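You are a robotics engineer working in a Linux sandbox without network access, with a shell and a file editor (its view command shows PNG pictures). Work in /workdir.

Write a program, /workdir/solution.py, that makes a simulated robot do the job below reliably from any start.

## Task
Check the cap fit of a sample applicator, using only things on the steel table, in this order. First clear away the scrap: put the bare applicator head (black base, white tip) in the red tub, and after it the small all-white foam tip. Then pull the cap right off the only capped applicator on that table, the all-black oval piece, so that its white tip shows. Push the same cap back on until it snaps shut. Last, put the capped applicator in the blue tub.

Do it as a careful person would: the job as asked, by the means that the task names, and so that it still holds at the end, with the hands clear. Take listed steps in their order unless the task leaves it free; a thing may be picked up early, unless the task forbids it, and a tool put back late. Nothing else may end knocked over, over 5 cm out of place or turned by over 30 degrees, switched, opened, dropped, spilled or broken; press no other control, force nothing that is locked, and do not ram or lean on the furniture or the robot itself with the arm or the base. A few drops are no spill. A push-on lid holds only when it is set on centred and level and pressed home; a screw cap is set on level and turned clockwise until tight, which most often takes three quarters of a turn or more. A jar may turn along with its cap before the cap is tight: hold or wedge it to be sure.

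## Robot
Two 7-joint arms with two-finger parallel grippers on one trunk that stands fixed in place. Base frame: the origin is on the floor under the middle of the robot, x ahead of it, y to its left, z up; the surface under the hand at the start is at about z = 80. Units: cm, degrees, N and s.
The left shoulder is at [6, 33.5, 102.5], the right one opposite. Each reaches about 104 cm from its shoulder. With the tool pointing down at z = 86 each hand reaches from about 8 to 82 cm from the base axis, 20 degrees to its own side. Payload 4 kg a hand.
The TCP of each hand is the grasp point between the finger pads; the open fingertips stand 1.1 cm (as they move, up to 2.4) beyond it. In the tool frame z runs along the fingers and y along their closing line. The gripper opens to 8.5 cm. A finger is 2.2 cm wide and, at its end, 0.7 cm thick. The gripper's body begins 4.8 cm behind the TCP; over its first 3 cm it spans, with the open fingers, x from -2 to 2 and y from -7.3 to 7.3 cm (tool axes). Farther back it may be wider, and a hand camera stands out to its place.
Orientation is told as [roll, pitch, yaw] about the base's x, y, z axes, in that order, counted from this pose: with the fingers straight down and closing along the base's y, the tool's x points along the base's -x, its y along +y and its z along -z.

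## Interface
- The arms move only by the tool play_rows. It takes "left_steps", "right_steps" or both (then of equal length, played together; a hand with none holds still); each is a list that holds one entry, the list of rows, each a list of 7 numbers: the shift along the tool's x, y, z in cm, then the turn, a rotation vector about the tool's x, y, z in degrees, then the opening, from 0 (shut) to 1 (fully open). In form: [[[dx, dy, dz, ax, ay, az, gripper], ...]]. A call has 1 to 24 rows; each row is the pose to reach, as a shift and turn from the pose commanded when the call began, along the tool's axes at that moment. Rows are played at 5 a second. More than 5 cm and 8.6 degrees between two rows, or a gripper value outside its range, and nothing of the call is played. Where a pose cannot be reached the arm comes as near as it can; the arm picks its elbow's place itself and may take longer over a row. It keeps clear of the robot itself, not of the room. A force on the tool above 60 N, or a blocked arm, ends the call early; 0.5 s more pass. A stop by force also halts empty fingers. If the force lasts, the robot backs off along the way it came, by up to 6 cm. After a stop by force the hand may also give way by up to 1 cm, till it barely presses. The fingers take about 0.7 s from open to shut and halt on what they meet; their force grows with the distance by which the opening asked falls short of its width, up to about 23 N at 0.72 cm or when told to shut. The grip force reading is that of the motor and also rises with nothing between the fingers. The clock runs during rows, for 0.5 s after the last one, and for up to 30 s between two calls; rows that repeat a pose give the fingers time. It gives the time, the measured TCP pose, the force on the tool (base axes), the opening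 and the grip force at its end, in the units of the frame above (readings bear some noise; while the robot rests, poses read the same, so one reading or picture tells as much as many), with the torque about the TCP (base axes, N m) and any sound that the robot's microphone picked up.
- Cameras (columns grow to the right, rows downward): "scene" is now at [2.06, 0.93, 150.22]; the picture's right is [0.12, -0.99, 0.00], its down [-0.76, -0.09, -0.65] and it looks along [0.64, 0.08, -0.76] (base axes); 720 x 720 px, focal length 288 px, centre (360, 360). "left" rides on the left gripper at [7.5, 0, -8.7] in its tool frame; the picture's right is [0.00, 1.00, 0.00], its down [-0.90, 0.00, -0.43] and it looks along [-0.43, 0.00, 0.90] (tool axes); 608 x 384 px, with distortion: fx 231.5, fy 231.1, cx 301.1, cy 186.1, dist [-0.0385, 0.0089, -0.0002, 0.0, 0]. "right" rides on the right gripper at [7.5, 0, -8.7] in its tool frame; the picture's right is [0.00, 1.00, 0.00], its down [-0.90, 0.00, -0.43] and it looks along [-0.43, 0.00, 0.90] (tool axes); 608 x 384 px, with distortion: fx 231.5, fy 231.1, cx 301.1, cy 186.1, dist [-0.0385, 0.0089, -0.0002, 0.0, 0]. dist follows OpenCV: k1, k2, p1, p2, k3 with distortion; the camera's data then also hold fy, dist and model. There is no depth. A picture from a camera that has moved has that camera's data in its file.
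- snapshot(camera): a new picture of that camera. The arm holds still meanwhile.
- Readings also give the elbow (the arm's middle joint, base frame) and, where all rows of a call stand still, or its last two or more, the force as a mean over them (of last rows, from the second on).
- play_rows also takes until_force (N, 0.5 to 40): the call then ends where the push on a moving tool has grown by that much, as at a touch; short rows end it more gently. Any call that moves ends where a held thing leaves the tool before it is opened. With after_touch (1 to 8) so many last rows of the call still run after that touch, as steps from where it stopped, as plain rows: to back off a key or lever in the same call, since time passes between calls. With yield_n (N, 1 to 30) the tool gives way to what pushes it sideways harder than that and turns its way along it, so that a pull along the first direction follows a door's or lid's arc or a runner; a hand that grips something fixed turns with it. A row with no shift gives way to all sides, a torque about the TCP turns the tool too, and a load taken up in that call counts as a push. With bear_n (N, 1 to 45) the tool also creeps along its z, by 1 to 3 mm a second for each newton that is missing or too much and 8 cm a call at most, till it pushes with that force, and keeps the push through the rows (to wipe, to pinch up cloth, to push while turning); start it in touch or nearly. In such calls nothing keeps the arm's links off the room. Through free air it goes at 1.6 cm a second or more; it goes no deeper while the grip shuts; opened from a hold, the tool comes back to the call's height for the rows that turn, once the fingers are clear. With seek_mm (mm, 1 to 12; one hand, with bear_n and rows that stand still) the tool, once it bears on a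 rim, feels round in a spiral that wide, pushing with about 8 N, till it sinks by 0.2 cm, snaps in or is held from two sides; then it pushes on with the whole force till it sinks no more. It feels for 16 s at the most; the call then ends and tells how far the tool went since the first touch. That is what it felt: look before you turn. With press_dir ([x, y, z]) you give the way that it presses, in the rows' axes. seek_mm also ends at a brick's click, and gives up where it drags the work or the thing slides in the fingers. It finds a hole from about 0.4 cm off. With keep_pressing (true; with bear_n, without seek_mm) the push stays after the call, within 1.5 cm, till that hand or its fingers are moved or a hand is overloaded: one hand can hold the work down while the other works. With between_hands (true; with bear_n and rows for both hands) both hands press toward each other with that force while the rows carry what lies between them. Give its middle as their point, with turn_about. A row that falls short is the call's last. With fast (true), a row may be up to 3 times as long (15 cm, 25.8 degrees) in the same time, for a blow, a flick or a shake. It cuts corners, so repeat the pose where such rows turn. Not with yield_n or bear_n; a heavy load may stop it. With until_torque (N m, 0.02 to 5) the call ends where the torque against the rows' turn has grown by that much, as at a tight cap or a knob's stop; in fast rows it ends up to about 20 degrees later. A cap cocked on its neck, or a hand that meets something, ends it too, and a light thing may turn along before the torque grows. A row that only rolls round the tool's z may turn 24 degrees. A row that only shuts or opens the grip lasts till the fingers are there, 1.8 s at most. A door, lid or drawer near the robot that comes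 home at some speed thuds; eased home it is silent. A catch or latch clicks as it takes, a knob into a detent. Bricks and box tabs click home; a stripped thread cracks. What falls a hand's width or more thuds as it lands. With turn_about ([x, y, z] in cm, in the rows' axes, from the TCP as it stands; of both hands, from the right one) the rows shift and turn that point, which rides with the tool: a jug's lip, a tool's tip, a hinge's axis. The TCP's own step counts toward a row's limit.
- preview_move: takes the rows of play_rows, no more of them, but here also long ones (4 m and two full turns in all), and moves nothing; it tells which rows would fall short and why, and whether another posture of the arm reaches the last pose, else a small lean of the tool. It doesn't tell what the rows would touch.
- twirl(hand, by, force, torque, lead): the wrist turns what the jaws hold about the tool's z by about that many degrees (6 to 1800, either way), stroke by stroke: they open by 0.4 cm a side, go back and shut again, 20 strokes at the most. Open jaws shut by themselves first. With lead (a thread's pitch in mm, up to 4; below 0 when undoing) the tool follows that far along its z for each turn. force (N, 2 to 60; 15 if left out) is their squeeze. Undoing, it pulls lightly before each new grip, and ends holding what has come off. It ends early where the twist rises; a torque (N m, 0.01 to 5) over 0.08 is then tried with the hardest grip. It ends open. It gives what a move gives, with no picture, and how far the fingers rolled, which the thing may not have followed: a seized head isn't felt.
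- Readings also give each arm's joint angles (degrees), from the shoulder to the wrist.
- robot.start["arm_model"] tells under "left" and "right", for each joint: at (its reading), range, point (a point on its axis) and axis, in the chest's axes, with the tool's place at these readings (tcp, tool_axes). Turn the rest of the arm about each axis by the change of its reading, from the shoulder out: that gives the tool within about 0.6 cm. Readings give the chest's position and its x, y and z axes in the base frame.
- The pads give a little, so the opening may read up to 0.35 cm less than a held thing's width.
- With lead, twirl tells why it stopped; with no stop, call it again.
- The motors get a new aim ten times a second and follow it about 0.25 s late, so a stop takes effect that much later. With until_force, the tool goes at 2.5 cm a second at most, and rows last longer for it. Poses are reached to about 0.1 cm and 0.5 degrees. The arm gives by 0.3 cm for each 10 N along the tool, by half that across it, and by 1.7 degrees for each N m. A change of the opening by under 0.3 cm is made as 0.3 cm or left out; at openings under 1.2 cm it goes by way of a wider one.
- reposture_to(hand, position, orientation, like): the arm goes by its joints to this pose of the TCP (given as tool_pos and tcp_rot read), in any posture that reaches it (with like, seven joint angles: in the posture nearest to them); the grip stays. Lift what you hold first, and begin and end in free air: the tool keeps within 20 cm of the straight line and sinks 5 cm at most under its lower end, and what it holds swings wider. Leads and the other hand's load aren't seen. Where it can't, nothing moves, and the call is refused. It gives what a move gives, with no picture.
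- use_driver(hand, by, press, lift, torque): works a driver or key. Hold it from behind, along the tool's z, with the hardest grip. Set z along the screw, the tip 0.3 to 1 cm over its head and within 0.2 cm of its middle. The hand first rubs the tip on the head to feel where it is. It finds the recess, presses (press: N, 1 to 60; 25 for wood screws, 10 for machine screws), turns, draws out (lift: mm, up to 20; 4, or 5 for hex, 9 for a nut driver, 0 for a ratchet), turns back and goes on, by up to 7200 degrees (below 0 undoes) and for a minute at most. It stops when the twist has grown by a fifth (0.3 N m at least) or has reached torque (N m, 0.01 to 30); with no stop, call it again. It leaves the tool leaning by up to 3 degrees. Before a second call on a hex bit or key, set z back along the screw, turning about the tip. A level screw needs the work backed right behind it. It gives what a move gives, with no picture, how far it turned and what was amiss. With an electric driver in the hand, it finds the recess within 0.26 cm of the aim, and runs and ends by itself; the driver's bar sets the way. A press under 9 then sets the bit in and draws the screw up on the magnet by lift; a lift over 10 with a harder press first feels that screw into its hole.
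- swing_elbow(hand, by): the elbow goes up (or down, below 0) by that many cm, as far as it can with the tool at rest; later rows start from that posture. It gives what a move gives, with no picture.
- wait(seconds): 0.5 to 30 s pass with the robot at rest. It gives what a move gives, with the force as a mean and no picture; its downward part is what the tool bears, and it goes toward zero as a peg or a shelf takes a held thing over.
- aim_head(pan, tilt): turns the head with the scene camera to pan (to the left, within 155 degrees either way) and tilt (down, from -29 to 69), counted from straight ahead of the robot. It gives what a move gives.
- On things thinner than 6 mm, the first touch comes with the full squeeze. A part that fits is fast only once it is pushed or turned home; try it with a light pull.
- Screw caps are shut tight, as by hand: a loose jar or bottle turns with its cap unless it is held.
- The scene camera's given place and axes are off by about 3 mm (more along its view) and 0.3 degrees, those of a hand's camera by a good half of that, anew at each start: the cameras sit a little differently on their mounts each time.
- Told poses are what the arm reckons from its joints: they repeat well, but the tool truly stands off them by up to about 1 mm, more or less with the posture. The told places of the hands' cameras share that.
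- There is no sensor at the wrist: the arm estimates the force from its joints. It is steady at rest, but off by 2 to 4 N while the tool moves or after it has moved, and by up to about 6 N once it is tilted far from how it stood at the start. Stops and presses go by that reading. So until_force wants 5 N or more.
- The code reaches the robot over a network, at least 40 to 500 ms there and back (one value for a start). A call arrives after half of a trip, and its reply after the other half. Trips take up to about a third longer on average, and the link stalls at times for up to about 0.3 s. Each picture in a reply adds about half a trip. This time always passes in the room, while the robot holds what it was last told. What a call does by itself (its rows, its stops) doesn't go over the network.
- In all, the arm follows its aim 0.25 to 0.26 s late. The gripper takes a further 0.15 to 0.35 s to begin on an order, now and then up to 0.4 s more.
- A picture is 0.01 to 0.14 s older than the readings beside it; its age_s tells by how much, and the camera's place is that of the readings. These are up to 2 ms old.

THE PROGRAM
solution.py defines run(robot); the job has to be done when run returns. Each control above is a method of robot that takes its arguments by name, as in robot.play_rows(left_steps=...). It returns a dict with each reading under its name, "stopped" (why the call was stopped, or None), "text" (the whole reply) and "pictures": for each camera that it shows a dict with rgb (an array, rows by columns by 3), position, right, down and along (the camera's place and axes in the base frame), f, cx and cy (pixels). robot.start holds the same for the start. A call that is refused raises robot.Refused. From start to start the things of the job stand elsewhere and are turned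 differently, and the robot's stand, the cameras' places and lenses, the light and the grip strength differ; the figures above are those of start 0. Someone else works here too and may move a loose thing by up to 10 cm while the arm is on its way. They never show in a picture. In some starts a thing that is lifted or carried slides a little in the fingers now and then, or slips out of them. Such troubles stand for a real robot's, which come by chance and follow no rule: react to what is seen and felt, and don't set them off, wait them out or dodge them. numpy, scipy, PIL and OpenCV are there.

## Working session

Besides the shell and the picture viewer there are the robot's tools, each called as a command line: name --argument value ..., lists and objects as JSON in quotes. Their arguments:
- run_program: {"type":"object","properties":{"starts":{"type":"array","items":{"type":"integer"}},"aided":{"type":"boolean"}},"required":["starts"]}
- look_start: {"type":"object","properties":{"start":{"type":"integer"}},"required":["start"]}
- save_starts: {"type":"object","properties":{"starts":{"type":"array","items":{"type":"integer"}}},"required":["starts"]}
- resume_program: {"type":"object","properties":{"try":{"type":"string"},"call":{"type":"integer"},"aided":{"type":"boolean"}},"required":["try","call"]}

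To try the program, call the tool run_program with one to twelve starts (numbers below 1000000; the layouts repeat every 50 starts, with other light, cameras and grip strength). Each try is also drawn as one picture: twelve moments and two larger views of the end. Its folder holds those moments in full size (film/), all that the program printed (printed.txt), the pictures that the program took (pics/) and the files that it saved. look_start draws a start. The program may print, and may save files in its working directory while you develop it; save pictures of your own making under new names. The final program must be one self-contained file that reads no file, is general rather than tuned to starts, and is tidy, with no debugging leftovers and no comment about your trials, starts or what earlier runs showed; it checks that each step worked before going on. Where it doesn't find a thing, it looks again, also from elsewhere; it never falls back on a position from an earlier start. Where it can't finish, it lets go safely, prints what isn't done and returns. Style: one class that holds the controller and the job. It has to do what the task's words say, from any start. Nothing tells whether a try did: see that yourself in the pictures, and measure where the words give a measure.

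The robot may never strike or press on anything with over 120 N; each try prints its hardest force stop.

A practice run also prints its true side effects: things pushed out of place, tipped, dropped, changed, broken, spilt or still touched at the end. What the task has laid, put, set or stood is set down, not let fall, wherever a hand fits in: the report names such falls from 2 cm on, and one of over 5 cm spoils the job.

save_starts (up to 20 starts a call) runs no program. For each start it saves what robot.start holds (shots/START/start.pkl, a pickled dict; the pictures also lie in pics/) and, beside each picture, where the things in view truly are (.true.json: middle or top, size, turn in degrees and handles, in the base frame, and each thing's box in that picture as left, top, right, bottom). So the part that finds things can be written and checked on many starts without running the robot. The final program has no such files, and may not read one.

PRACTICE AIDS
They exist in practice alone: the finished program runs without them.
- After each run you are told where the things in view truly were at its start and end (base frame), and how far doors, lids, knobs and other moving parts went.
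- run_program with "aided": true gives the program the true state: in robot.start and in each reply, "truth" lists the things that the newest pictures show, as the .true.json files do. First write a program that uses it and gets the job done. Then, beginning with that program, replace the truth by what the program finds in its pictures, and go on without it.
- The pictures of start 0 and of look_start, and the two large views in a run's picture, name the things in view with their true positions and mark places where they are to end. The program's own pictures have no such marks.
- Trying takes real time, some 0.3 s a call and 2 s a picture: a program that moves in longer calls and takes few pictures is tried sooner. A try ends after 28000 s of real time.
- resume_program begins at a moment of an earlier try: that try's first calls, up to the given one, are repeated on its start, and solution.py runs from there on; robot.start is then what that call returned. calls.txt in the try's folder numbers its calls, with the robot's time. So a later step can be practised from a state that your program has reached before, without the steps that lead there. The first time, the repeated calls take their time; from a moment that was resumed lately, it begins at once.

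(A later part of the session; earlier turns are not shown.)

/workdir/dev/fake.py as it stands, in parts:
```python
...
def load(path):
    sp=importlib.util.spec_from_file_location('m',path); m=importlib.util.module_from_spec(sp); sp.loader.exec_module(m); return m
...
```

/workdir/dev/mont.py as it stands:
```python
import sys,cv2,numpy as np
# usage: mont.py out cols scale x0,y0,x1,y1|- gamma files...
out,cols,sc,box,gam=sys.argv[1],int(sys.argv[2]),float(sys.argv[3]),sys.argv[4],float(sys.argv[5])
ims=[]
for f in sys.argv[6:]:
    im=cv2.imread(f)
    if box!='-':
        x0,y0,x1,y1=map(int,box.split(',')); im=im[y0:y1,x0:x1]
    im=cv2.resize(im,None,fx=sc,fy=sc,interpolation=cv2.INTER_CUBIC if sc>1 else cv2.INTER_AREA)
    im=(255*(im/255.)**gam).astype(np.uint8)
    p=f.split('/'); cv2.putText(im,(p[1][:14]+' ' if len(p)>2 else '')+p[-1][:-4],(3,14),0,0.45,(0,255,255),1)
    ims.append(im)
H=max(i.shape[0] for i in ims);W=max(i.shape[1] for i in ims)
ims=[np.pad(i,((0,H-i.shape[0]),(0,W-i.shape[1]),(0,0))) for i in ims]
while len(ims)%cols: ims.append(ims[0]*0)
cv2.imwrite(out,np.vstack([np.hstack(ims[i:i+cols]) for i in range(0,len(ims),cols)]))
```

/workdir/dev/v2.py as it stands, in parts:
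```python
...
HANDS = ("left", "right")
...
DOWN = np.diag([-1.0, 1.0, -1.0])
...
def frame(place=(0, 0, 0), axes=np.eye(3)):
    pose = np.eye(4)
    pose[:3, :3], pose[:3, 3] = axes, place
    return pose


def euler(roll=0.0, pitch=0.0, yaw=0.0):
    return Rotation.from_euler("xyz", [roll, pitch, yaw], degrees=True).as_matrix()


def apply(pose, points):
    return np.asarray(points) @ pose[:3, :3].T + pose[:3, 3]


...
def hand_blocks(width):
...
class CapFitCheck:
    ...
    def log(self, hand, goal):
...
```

View /workdir/view/a.png

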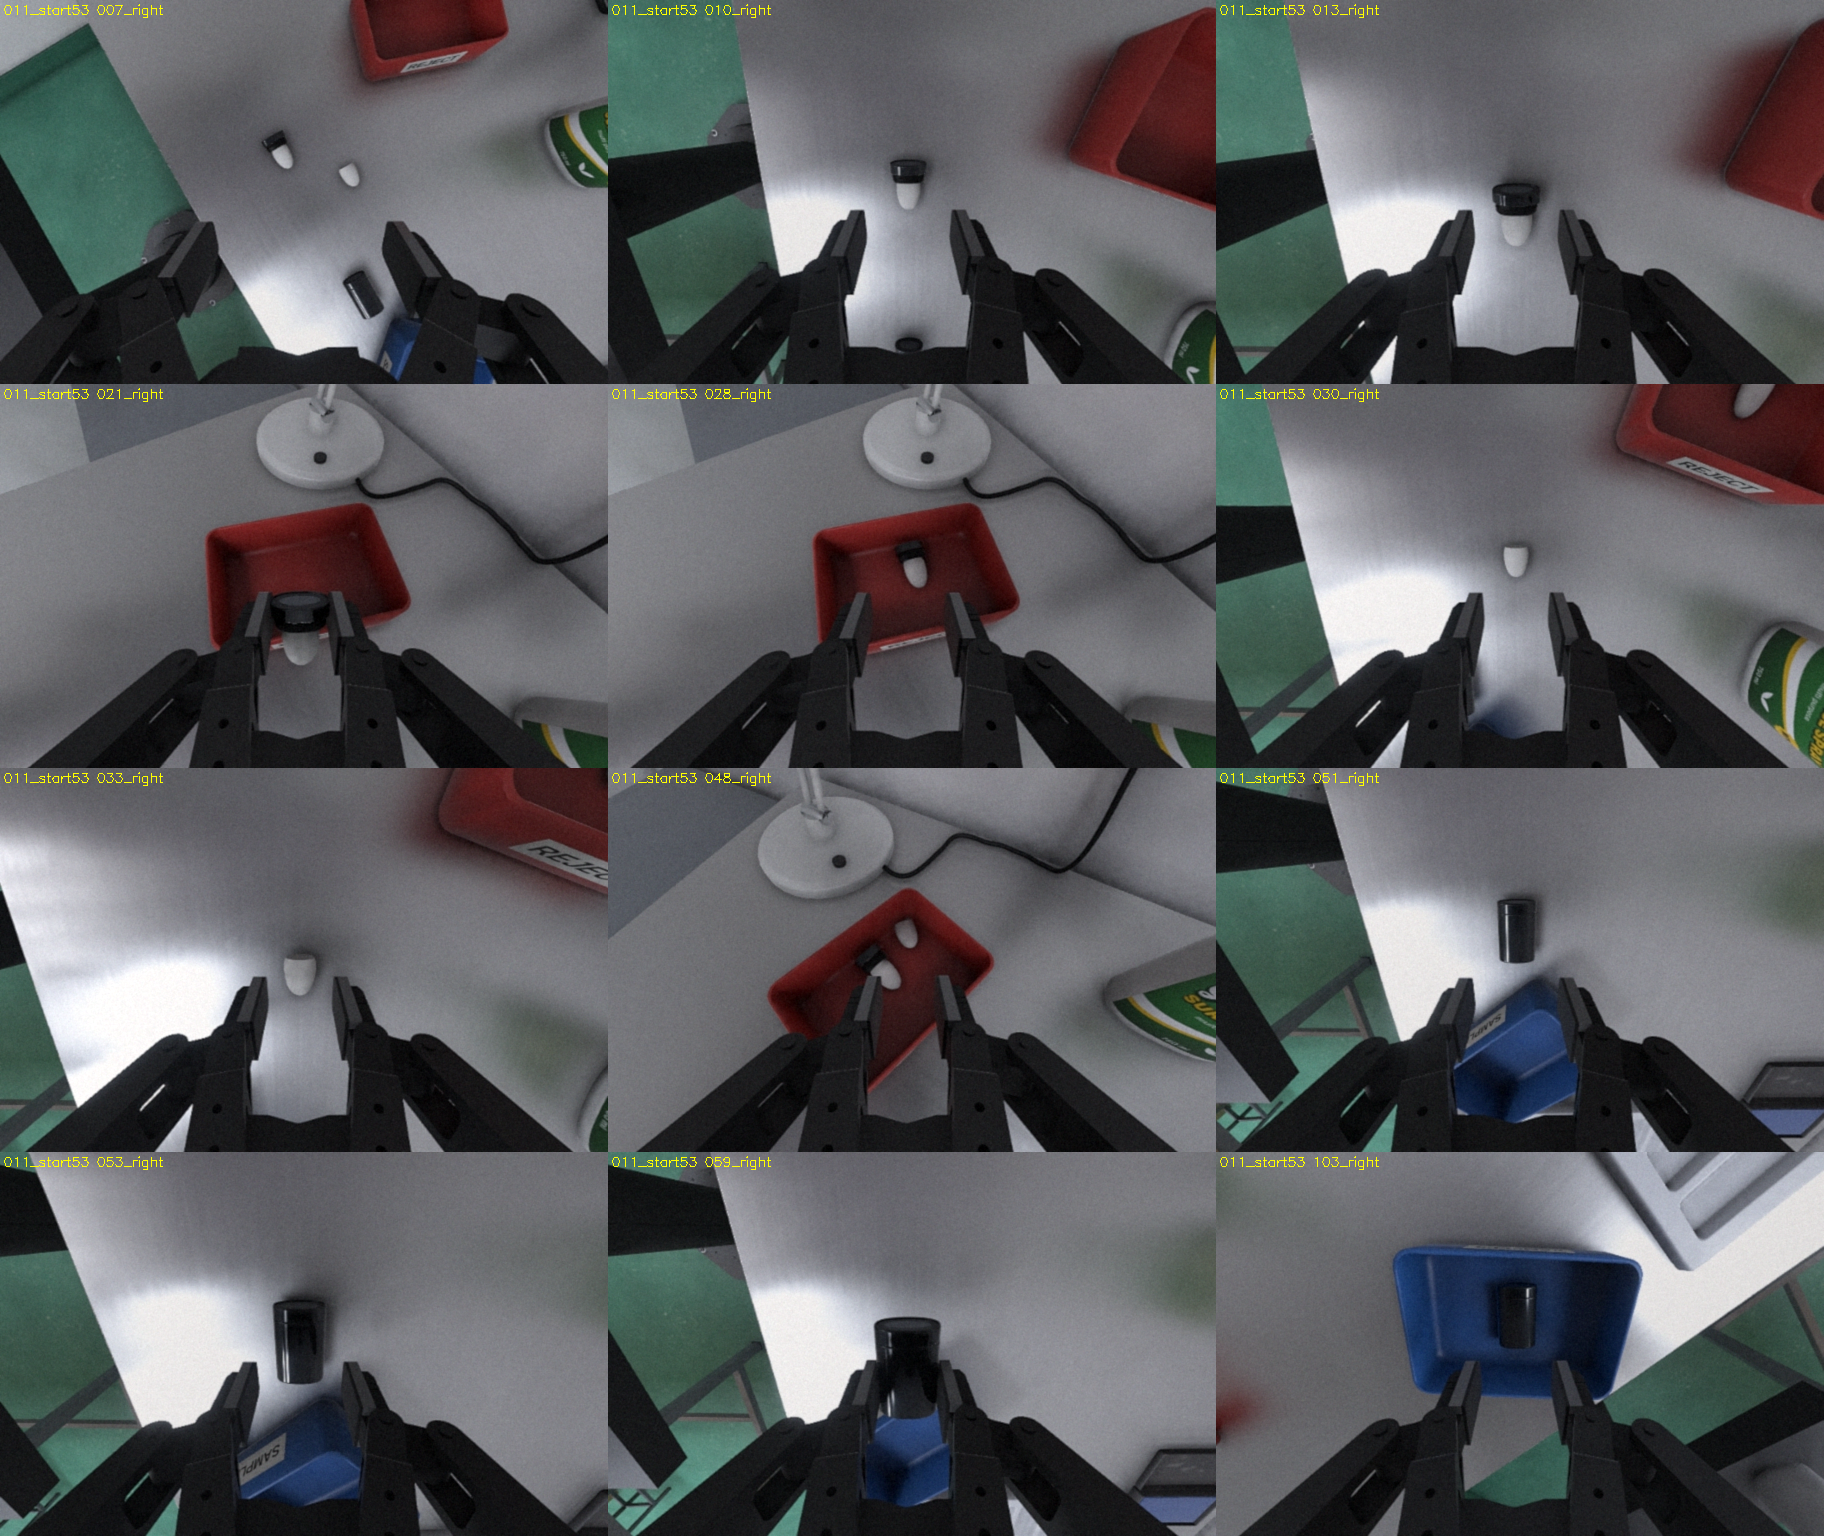

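View /workdir/view/b.png

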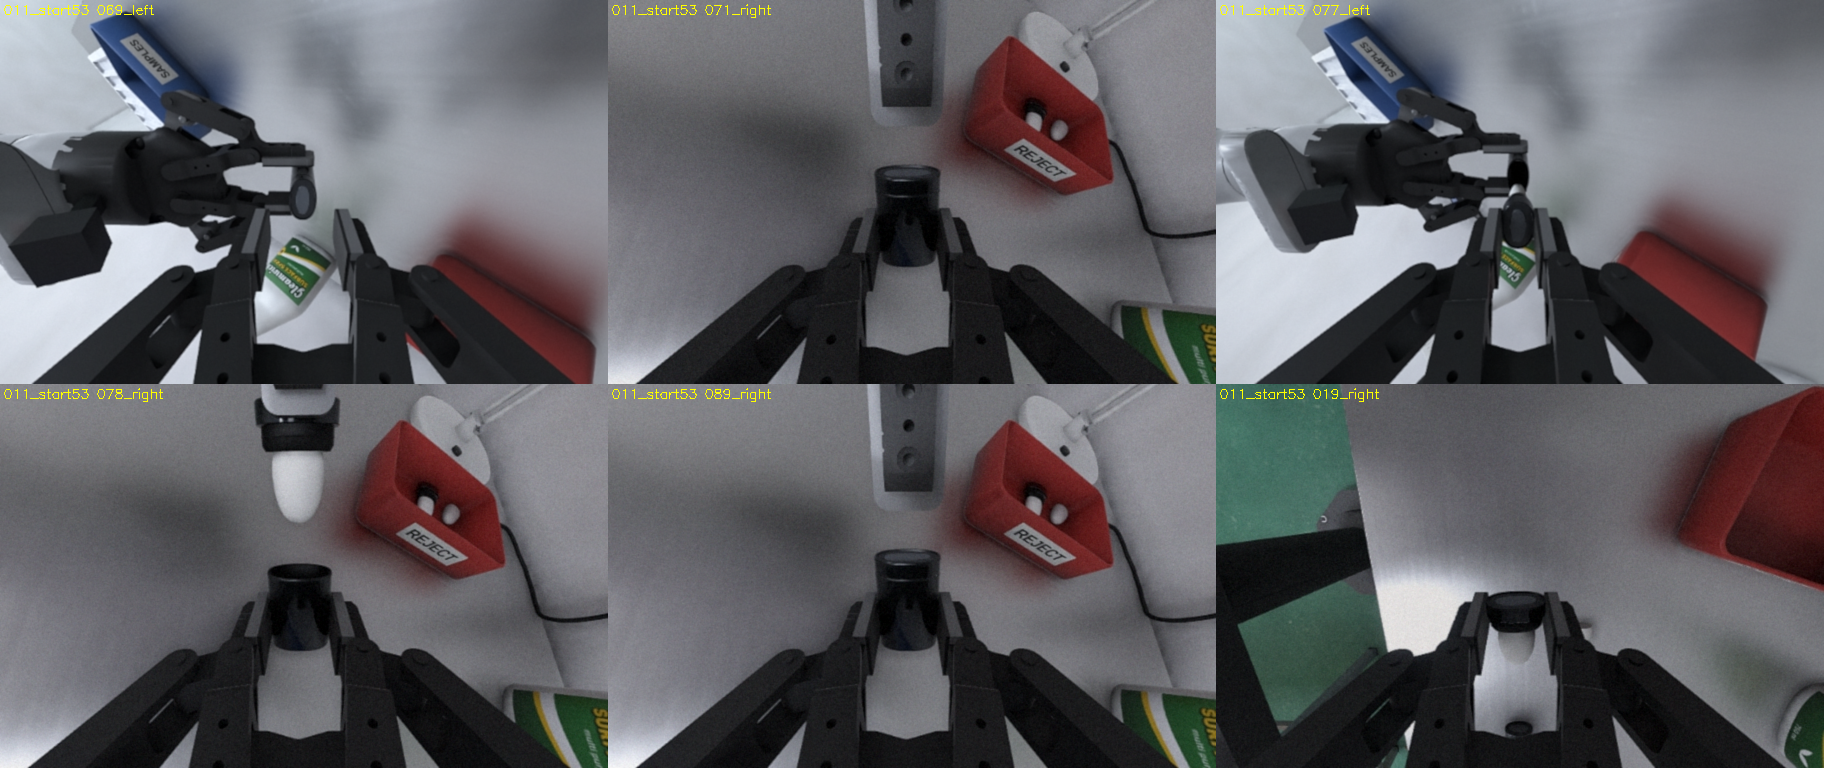

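```bash
cd /workdir && for s in 52 65; do echo == $s; awk '/lifted capped/{f=1} f' runs/011_start$s/trace.txt | cut -c1-330 | sed 's/ q \[[^]]*\] ez [0-9.]*//' | sed -n 6,26p; done; cat runs/011_start52/printed.txt | tail -20; python3 - <<'E'
import pickle
L=pickle.load(open('/workdir/runs/011_start53/log.pkl','rb'))
print(L[21][2]); print(L[21][4]); print(L[21][3].keys())
E
```

```text
== 52
84.0 l [65.26, 7.91, 94.84] [-44.6, -24.5, 14.6] w 3.56 g 0.1 F [-0.6, -1.4, -0.4]  [capped  in r [1.1, -0.0, 1.4] y16.0 t130] [black c in r [0.4, 0.0, 1.4] y16.0 t130]  
85.6 l [69.7, 2.37, 89.16] [-45.5, -25.3, 15.2] w 3.56 g 0.0 F [0.5, -0.8, -0.1]  [capped  in r [1.2, -0.0, 1.4] y16.0 t130] [black c in r [0.4, 0.0, 1.4] y16.0 t130]  
  look 19 left standoff
  look 20 right standoff
87.3 l [70.88, 0.6, 87.23] [-44.9, -25.1, 15.0] w 3.56 g 0.0 F [1.5, -0.3, 0.0]  [capped  in r [1.2, -0.0, 1.4] y16.0 t130] [black c in r [0.4, 0.0, 1.4] y16.0 t130]  
88.5 l [70.94, 0.61, 87.25] [-44.8, -25.1, 15.0] w 1.84 g 42.3 F [1.5, -0.7, -0.1]  [capped  in r [1.2, -0.0, 1.4] y16.0 t130] [black c in r [0.4, 0.0, 1.5] y16.0 t130]  
90.1 l [70.24, 1.51, 88.25] [-44.9, -25.1, 15.1] w 1.84 g 42.1 F [1.7, -1.5, -1.4]  [capped  in l [0.0, -0.1, 4.0] y16.0 t130] [capped  in r [2.7, 0.0, 1.4] y16.0 t130] [black c in r [0.4, 0.0, 1.4] y16.0 t130] pop 
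91.8 l [68.05, 4.22, 91.16] [-44.8, -25.1, 15.0] w 1.84 g 41.8 F [1.0, -1.4, -0.7]  [capped  in l [0.2, -0.1, 4.4] y14.0 t130] [black c in r [0.4, 0.0, 1.4] y16.0 t130]  
  look 21 left open
  look 22 right open
92.8 l [68.11, 4.05, 90.98] [-44.8, -25.0, 15.0] w 0.0 g 33.4 F [0.9, -1.2, -0.4]  [black c in r [0.4, 0.0, 1.4] y16.0 t130]  stopped in row 1 (left hand): the held thing left the tool; the commanded pose is now the measured one
  look 23 left trouble
  look 24 right trouble
== 65
99.0 l [48.55, -38.32, 89.35] [-44.9, -25.4, 15.2] w 3.47 g 0.1 F [-0.7, 1.4, -0.2]  [capped  in r [1.1, 0.0, 1.5] y14.0 t130] [black c in r [0.4, -0.0, 1.6] y14.0 t130]  
  look 19 left standoff
  look 20 right standoff
101.2 l [50.15, -40.03, 87.28] [-45.1, -25.0, 14.8] w 3.47 g 0.1 F [-0.8, 0.5, 0.4]  [capped  in r [1.1, 0.0, 1.5] y14.0 t130] [black c in r [0.4, -0.0, 1.6] y14.0 t130]  
102.6 l [50.14, -40.04, 87.3] [-45.1, -25.0, 14.8] w 1.84 g 27.4 F [-0.7, 0.5, 0.1]  [capped  in r [1.1, 0.0, 1.5] y14.0 t130] [black c in r [0.4, -0.0, 1.6] y14.0 t130]  
105.0 l [49.44, -39.16, 88.17] [-45.2, -24.9, 14.8] w 1.84 g 27.9 F [0.1, -0.7, -1.1]  [capped  in l [-0.0, 0.0, 3.9] y14.0 t130] [capped  in r [2.6, -0.0, 1.6] y14.0 t130] [black c in r [0.4, -0.0, 1.6] y14.0 t130] pop 
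106.8 l [47.29, -36.39, 91.11] [-45.1, -25.0, 14.8] w 1.84 g 27.7 F [-0.6, 1.4, -1.1]  [capped  in l [0.0, 0.1, 3.9] y14.0 t130] [black c in r [0.4, 0.0, 1.6] y14.0 t130]  
  look 21 left open
  look 22 right open
110.5 l [49.88, -39.76, 87.88] [-45.2, -24.9, 14.7] w 1.84 g 27.4 F [-4.2, 6.6, 3.2]  [capped  in l [0.4, -0.0, 4.3] y11.0 t132] [capped  in r [1.9, -0.3, 1.5] y11.0 t132] [black c in l [0.1, 0.0, 5.8] y14.0 t130] [black c in r [0.4, 0.0, 1.6] y14.0 t130]  
112.3 l [50.48, -40.23, 87.51] [-45.3, -25.1, 14.9] w 1.84 g 28.0 F [-5.5, 9.8, 6.8]  [capped  in l [0.6, 0.0, 4.2] y5.0 t136] [capped  in r [1.6, -0.1, 1.5] y5.0 t136] [black c in l [0.5, 0.0, 5.4] y14.0 t129] [black c in r [0.4, 0.0, 1.5] y14.0 t129]  
113.8 l [50.65, -40.58, 87.36] [-45.3, -25.2, 14.8] w 1.84 g 27.5 F [-8.6, 13.8, 10.7]  [capped  in l [0.7, 0.1, 4.1] y5.0 t136] [capped  in r [1.6, -0.2, 1.6] y5.0 t136] [black c in l [0.5, 0.0, 5.3] y14.0 t129] [black c in r [0.4, 0.0, 1.6] y14.0 t129]  
115.1 l [50.8, -40.81, 87.14] [-45.4, -25.1, 14.8] w 1.84 g 27.4 F [-9.5, 14.9, 12.0]  [capped  in l [0.7, 0.0, 3.8] y4.0 t136] [capped  in r [1.6, -0.2, 1.6] y4.0 t136] [black c in l [0.5, -0.0, 5.0] y13.0 t129] [black c in r [0.4, 0.0, 1.5] y13.0 t129]  
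116.3 l [50.91, -41.01, 87.03] [-45.4, -25.1, 14.8] w 1.84 g 28.1 F [-10.1, 16.1, 13.0]  [capped  in l [0.7, 0.1, 3.8] y4.0 t137] [capped  in r [1.5, -0.2, 1.6] y4.0 t137] [black c in l [0.5, 0.0, 4.9] y13.0 t129] [black c in r [0.3, 0.0, 1.6] y13.0 t129]  
117.4 l [51.01, -41.17, 86.9] [-45.4, -25.0, 14.9] w 1.84 g 28.2 F [-10.8, 16.3, 12.5]  [capped  in l [0.7, 0.0, 3.8] y5.0 t137] [capped  in r [1.2, -0.2, 1.5] y5.0 t137] [black c in l [0.5, -0.0, 4.9] y14.0 t130] [black c in r [0.1, 0.0, 1.5] y14.0 t130]  
118.8 l [51.28, -41.5, 85.77] [-45.1, -25.1, 14.8] w 3.53 g 0.0 F [-0.8, 0.4, -1.3]  [capped  in r [1.2, -0.2, 1.5] y6.0 t138] [black c in r [0.0, 0.0, 1.5] y14.0 t132]  
120.8 l [48.76, -38.21, 89.22] [-45.2, -25.1, 14.8] w 3.53 g 0.0 F [0.4, 0.6, -1.7]  [capped  in r [1.2, -0.2, 1.5] y6.0 t138] [black c in r [0.0, 0.0, 1.5] y14.0 t132]  
  look 23 right pushed
122.8 l [44.49, -32.7, 94.98] [-44.8, -24.8, 14.8] w 3.53 g 0.0 F [-0.3, -0.6, -0.7]  [capped  in r [1.2, -0.2, 1.5] y6.0 t137] [black c in r [0.0, 0.0, 1.5] y14.0 t132]  
127.0 l [42.07, 29.61, 106.83] [-0.3, 0.3, 45.1] w 3.53 g 0.1 F [0.1, -0.8, -1.1]  [capped  in r [1.2, -0.2, 1.5] y6.0 t137] [black c in r [0.0, -0.0, 1.5] y14.0 t132]  
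128.1 r [52.36, -44.28, 89.95] [32.8, 40.1, -53.0] w 3.08 g 28.2 F [0.3, 1.9, -1.1]  [capped  in r [1.2, -0.2, 1.5] y7.0 t137] [black c in r [0.0, -0.0, 1.5] y15.0 t131]  
   pick cost 2.2 r head 3.1 [20, -90]
   put cost 14.3 [50, -150]
   pick cost 6.8 r foam 2.1 [20, -90]
   put cost 22.1 [50, -150]
   pick cost 0.6 r capped 3.1 [0, -90]
   work cost 12.7
  STOP 92.8 stopped in row 1 (left hand): the held thing left the tool; the commanded pose is now the measured one
TROUBLE the body slipped out of the left hand
{'position': array([62.92,  0.48, 95.31]), 'right': array([ 0.9047, -0.005 ,  0.426 ]), 'down': array([ 0.1405, -0.9405, -0.3095]), 'along': array([ 0.4021,  0.34  , -0.8501]), 'f': 231.5, 'cx': 301.1, 'cy': 186.1, 'fy': 231.1, 'dist': array([-0.0385,  0.0089, -0.0002,  0.    ,  0.    ]), 'model': 'radial', 'age_s': 0.024}
[{'name': 'applicator head', 'centre': [85.5, 16.3, 81.1], 'size': [3.1, 1.8, 4.4], 'yaw': -15.0, 'tilt': 99, 'foot_top_z': [79.9, 82.3]}, {'name': 'reject tub', 'centre': [84.1, 14.8, 82.5], 'size': [15.0, 10.5, 5.0], 'yaw': -18.0, 'tilt': 0, 'foot_top_z': [80.0, 85.0]}, {'name': 'spare white tip', 'centre': [90.0, 16.1, 81.0], 'size': [2.1, 1.2, 2.8], 'yaw': -42.0, 'tilt': 96, 'foot_top_z': [80.2, 81.7]}, {'name': 'capped applicator', 'centre': [66.1, 7.4, 88.5], 'size': [3.1, 1.8, 4.4], 'yaw': 0.0, 'tilt': 130, 'foot_top_z': [85.8, 91.2]}, {'name': 'sample tub', 'centre': [61.9, -23.8, 82.5], 'size': [15.0, 10.5, 5.0], 'yaw': -138.0, 'tilt': 0, 'foot_top_z': [80.0, 85.0]}, {'name': 'black cap', 'centre': [68.1, 2.7, 84.3], 'size': [3.1, 1.8, 4.2], 'yaw': -1.0, 'tilt': 130, 'foot_top_z': [81.6, 86.9]}, {'name': 'spray bottle', 'centre': [94.6, -8.0, 93.5], 'size': [11.1, 5.8, 27.0], 'yaw': -90.0, 'tilt': 0, 'foot_top_z': [80.0, 107.0]}, {'name':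 'spray bottle trigger', 'centre': [94.6, -4.3, 102.5], 'handles': [[94.6, -3.6, 102.0]], 'moves': 'turns', 'axis': [-1.0, 0.0, 0.0], 'pivot': [94.6, -4.7, 104.8], 'now': -0.0, 'shut_open': [0.0, 20.0]}, {'name': 'inspection lamp', 'centre': [86.7, 32.0, 102.8], 'size': [17.0, 37.4, 45.6], 'yaw': -90.0, 'tilt': 0, 'foot_top_z': [80.0, 125.6]}, {'name': 'inspection lamp switch', 'centre': [93.9, 27.3, 82.2], 'handles': [[93.9, 27.3, 82.5]], 'moves': 'slides', 'axis': [0.0, 0.0, -1.0], 'now': -0.0, 'shut_open': [0.0, 0.2]}, {'name': 'inspection lamp cord', 'centre': [105.1, 11.7, 82.8], 'corners': [[96.9, 23.4, 80.7], [96.9, 23.4, 80.7], [106.8, 3.8, 83.5], [107.8, 5.2, 93.4]], 'top_z': 94.0}, {'name': 'inspection lamp plug', 'centre': [108.8, 5.0, 97.0], 'size': [3.6, 4.0, 4.3], 'yaw': -90.0, 'tilt': 90, 'foot_top_z': [95.0, 99.0]}]
dict_keys(['stopped', 'text', 'clock', 'left_tool_pos', 'left_tcp_rot', 'left_contact_force', 'left_wrist_torque', 'left_width', 'left_grasp_force', 'left_joint angles', 'left_elbow', 'right_tool_pos', 'right_tcp_rot', 'right_contact_force', 'right_wrist_torque', 'right_width', 'right_grasp_force', 'right_joint angles', 'right_elbow', "left joints allow a turn about the tool's z of", 'chest position', 'chest axes', 'head pan, tilt'])
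```

```bash
cd /workdir && python3 - <<'E'
import glob,re,numpy as np
for d in sorted(glob.glob('runs/01[01]_*')):
    L=open(d+'/trace.txt').read().split('\n')
    i=[k for k,l in enumerate(L) if 'right open' in l][0]
    out=[]
    g=None
    for l in L[i+1:i+9]:
        if 'look' in l or not l: break
        F=eval(re.search(r'F (\[[^]]*\])',l).group(1)); 
        m=re.search(r'black c in r \[([^,]*),',l); b=re.search(r'capped  in r \[([^,]*),',l); z=re.search(r'capped  in l \[[^,]*,[^,]*, ([^]]*)\]',l)
        g=g or re.search(r' g ([0-9.]*)',l).group(1)
        out.append(f"{np.linalg.norm(F):.0f}N c{m and m.group(1)} b{b and b.group(1)} z{z and z.group(1)}"+(' SNAP' if 'snap' in l else ''))
        if 'snap' in l: break
    print(d[5:],'g',g,' | '.join(out))
E
```

```text
010_start1 g 42.7 3N c0.4 b1.3 z4.1 | 7N c0.4 b1.2 z4.1 | 13N c0.4 b1.2 z4.1 | 15N c0.4 b1.2 z4.1 | 17N c0.4 b1.1 z4.1 SNAP
010_start13 g 20.0 4N c0.3 b1.3 z4.1 | 9N c0.2 b1.1 z4.1 | 13N c0.3 b1.1 z4.1 | 16N c0.3 b1.1 z4.1 | 18N c0.3 b1.1 z4.0 | 20N c0.3 b1.0 z4.0 SNAP
010_start16 g 31.0 1N c0.3 b1.4 z4.0 | 7N c0.4 b1.2 z4.0 | 13N c0.4 b1.2 z4.0 | 16N c0.4 b1.2 z4.0 | 17N c0.3 b1.2 z3.9 SNAP
010_start17 g 40.0 6N c0.4 b1.4 z4.2 | 5N c0.4 b1.2 z4.2 | 9N c0.4 b1.2 z4.1 | 11N c0.4 b1.2 z4.2 | 13N c0.4 b1.2 z4.1 | 15N c0.4 b1.1 z4.1 SNAP
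010_start20 g 27.6 1N c0.5 b1.3 z4.0 | 6N c0.4 b1.2 z4.0 | 11N c0.4 b1.2 z4.0 | 16N c0.4 b1.2 z4.0 | 17N c0.4 b1.1 z4.0 SNAP
010_start28 g 34.9 2N c0.1 b1.2 z3.8 | 6N c0.2 b1.0 z3.8 | 11N c0.1 b0.9 z3.8 | 16N c0.2 b1.0 z3.8 | 17N c0.1 b0.8 z3.8 SNAP
010_start30 g 31.8 2N c0.4 b1.3 z4.0 | 7N c0.4 b1.2 z4.1 | 11N c0.4 b1.2 z4.1 | 13N c0.4 b1.2 z4.0 | 17N c0.4 b1.2 z4.0 | 17N c0.3 b1.1 z4.0 SNAP
010_start46 g 32.0 3N c0.5 b1.4 z3.8 | 9N c0.5 b1.4 z3.8 | 16N c0.5 b1.3 z3.8 | 19N c0.5 b1.2 z3.8 SNAP
010_start48 g 35.8 2N c0.3 b1.1 z4.1 | 8N c0.3 b1.1 z4.1 | 13N c0.4 b1.1 z4.1 | 16N c0.3 b1.1 z4.0 | 18N c0.4 b1.0 z4.1 SNAP
010_start6 g 25.8 2N c0.4 b1.2 z4.0 | 8N c0.3 b1.1 z4.0 | 15N c0.3 b1.0 z3.9 SNAP
010_start8 g 33.8 3N c0.4 b1.4 z4.1 | 6N c0.4 b1.2 z4.0 | 12N c0.4 b1.2 z4.0 | 14N c0.4 b1.2 z4.1 | 16N c0.4 b1.1 z4.1 SNAP
010_start9 g 34.1 3N c0.4 b1.3 z4.0 | 9N c0.4 b1.2 z4.1 | 13N c0.4 b1.1 z4.0 | 15N c0.4 b1.2 z4.0 | 17N c0.4 b1.2 z4.0 | 19N c0.4 b1.1 z4.0 SNAP
011_start52 g 33.4 2N c0.4 bNone zNone
011_start53 g 24.4 4N c0.4 b1.3 z4.0 | 7N c0.5 b1.3 z4.0 | 13N c0.4 b1.2 z4.0 | 15N c0.4 b1.2 z4.0 | 17N c0.4 b1.2 z4.0 | 19N c0.4 b1.1 z4.0 SNAP
011_start54 g 36.7 2N c0.4 b1.3 z4.0 | 6N c0.4 b1.2 z4.0 | 11N c0.4 b1.2 z4.0 | 13N c0.4 b1.2 z3.9 | 15N c0.4 b1.1 z4.0 | 16N c0.3 b1.1 z3.9 SNAP
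011_start55 g 23.6 1N c0.4 b1.4 z4.0 | 6N c0.4 b1.2 z4.1 | 12N c0.3 b1.2 z4.1 | 14N c0.3 b1.1 z4.1 | 17N c0.4 b1.2 z4.0 | 19N c0.3 b1.1 z4.0 SNAP
011_start57 g 40.4 2N c0.3 b1.4 z3.9 | 9N c0.3 b1.1 z3.9 | 14N c0.3 b1.1 z4.0 | 18N c0.3 b1.1 z4.0 SNAP
011_start60 g 30.6 3N c0.4 b1.4 z4.0 | 11N c0.4 b1.2 z4.1 | 16N c0.5 b1.3 z4.0 | 18N c0.4 b1.2 z4.0 | 19N c0.4 b1.2 z4.0 SNAP
011_start61 g 20.9 1N c0.4 b1.3 z4.1 | 8N c0.4 b1.2 z4.1 | 15N c0.3 b1.1 z4.1 | 18N c0.4 b1.1 z4.0 SNAP
011_start62 g 28.4 2N c0.4 b1.3 z4.0 | 10N c0.4 b1.2 z4.0 | 14N c0.3 b1.2 z4.0 | 16N c0.4 b1.2 z4.1 | 18N c0.4 b1.1 z4.0 SNAP
011_start63 g 28.2 3N c0.3 b1.3 z4.0 | 8N c0.3 b1.1 z4.0 | 13N c0.3 b1.2 z4.0 | 15N c0.3 b1.1 z4.0 | 17N c0.4 b1.2 z4.0 | 18N c0.3 b1.1 z4.0 | 2N c0.3 b1.0 zNone SNAP
011_start64 g 28.3 1N c0.4 b1.4 z4.1 | 9N c0.4 b1.3 z4.0 | 14N c0.4 b1.2 z4.1 | 17N c0.4 b1.1 z4.0 SNAP
011_start65 g 27.4 8N c0.4 b1.9 z4.3 | 13N c0.4 b1.6 z4.2 | 19N c0.4 b1.6 z4.1 | 21N c0.4 b1.6 z3.8 | 23N c0.3 b1.5 z3.8 | 23N c0.1 b1.2 z3.8 | 2N c0.0 b1.2 zNone | 2N c0.0 b1.2 zNone
011_start98 g 20.5 4N c0.3 b1.3 z3.9 | 5N c0.3 b1.1 z4.0 | 9N c0.3 b1.1 z4.0 | 12N c0.2 b1.0 z4.0 | 13N c0.3 b1.1 z4.0 | 15N c0.3 b1.0 z4.0 SNAP
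```

```bash
mkdir -p /workdir/dev/p && cd /workdir && cat > dev/data.py <<'E'
"""loads logged pictures with truth"""
import glob,pickle,cv2,numpy as np,os
def looks(d):
    L=pickle.load(open(d+'/log.pkl','rb')); files=sorted(f for f in glob.glob(d+'/pics/*.png') if not os.path.basename(f).startswith('000_'))
    files=sorted(files,key=lambda f:int(os.path.basename(f).split('_')[0]))
    assert len(L)==len(files),(d,len(L),len(files))
    return [dict(tag=l[0],camera=l[1],pic=l[2],now=l[3],truth=l[4],file=f,extra=l[5:]) for l,f in zip(L,files)]
def pic(l):
    p=dict(l['pic']); p['rgb']=cv2.imread(l['file'])[...,::-1].copy(); return p
E
cat > /tmp/t1.py <<'E'
import sys; sys.path.insert(0,'dev')
from data import *; from v2 import *
def project(picture, points):
    local = (np.asarray(points) - picture["position"]) @ np.transpose([picture["right"], picture["down"], picture["along"]])
    flat = local[..., :2] / np.maximum(local[..., 2:], 0.5)
    k1,k2 = picture.get("dist", (0,0))[:2]
    r2 = np.minimum((flat**2).sum(-1, keepdims=True), 4)
    return flat * (1 + k1*r2 + k2*r2**2) * (picture['f'], picture.get('fy',picture['f'])) + (picture['cx'], picture['cy'])
L=looks('runs/011_start53'); ims=[]
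for i in (1,3,17,20,21,18):
    l=L[i]; p=pic(l); im=(255*(p['rgb'][...,::-1]/255.)**0.6).astype(np.uint8).copy()
    for h in HANDS:
        T=frame(l['now'][h+'_tool_pos'],euler(*l['now'][h+'_tcp_rot'])@DOWN)
        for b in hand_blocks(l['now'][h+'_width'])[:9]:
            P=apply(T,b)
            if ((P-p['position'])@p['along']).min()<0.5: continue
            cv2.polylines(im,[cv2.convexHull(project(p,P).astype(np.int32))],True,(0,255,255),1)
    ims.append(im)
cv2.imwrite('view/a.png',np.vstack([np.hstack(ims[:3]),np.hstack(ims[3:])]))
E
python3 /tmp/t1.py; python3 dev/mont.py view/b.png 4 4 240,0,360,280 0.6 runs/011_start53/pics/078_right.png runs/011_start53/pics/077_left.png runs/011_start53/pics/071_right.png runs/011_start53/pics/013_right.png
```

```text
(no output)
```

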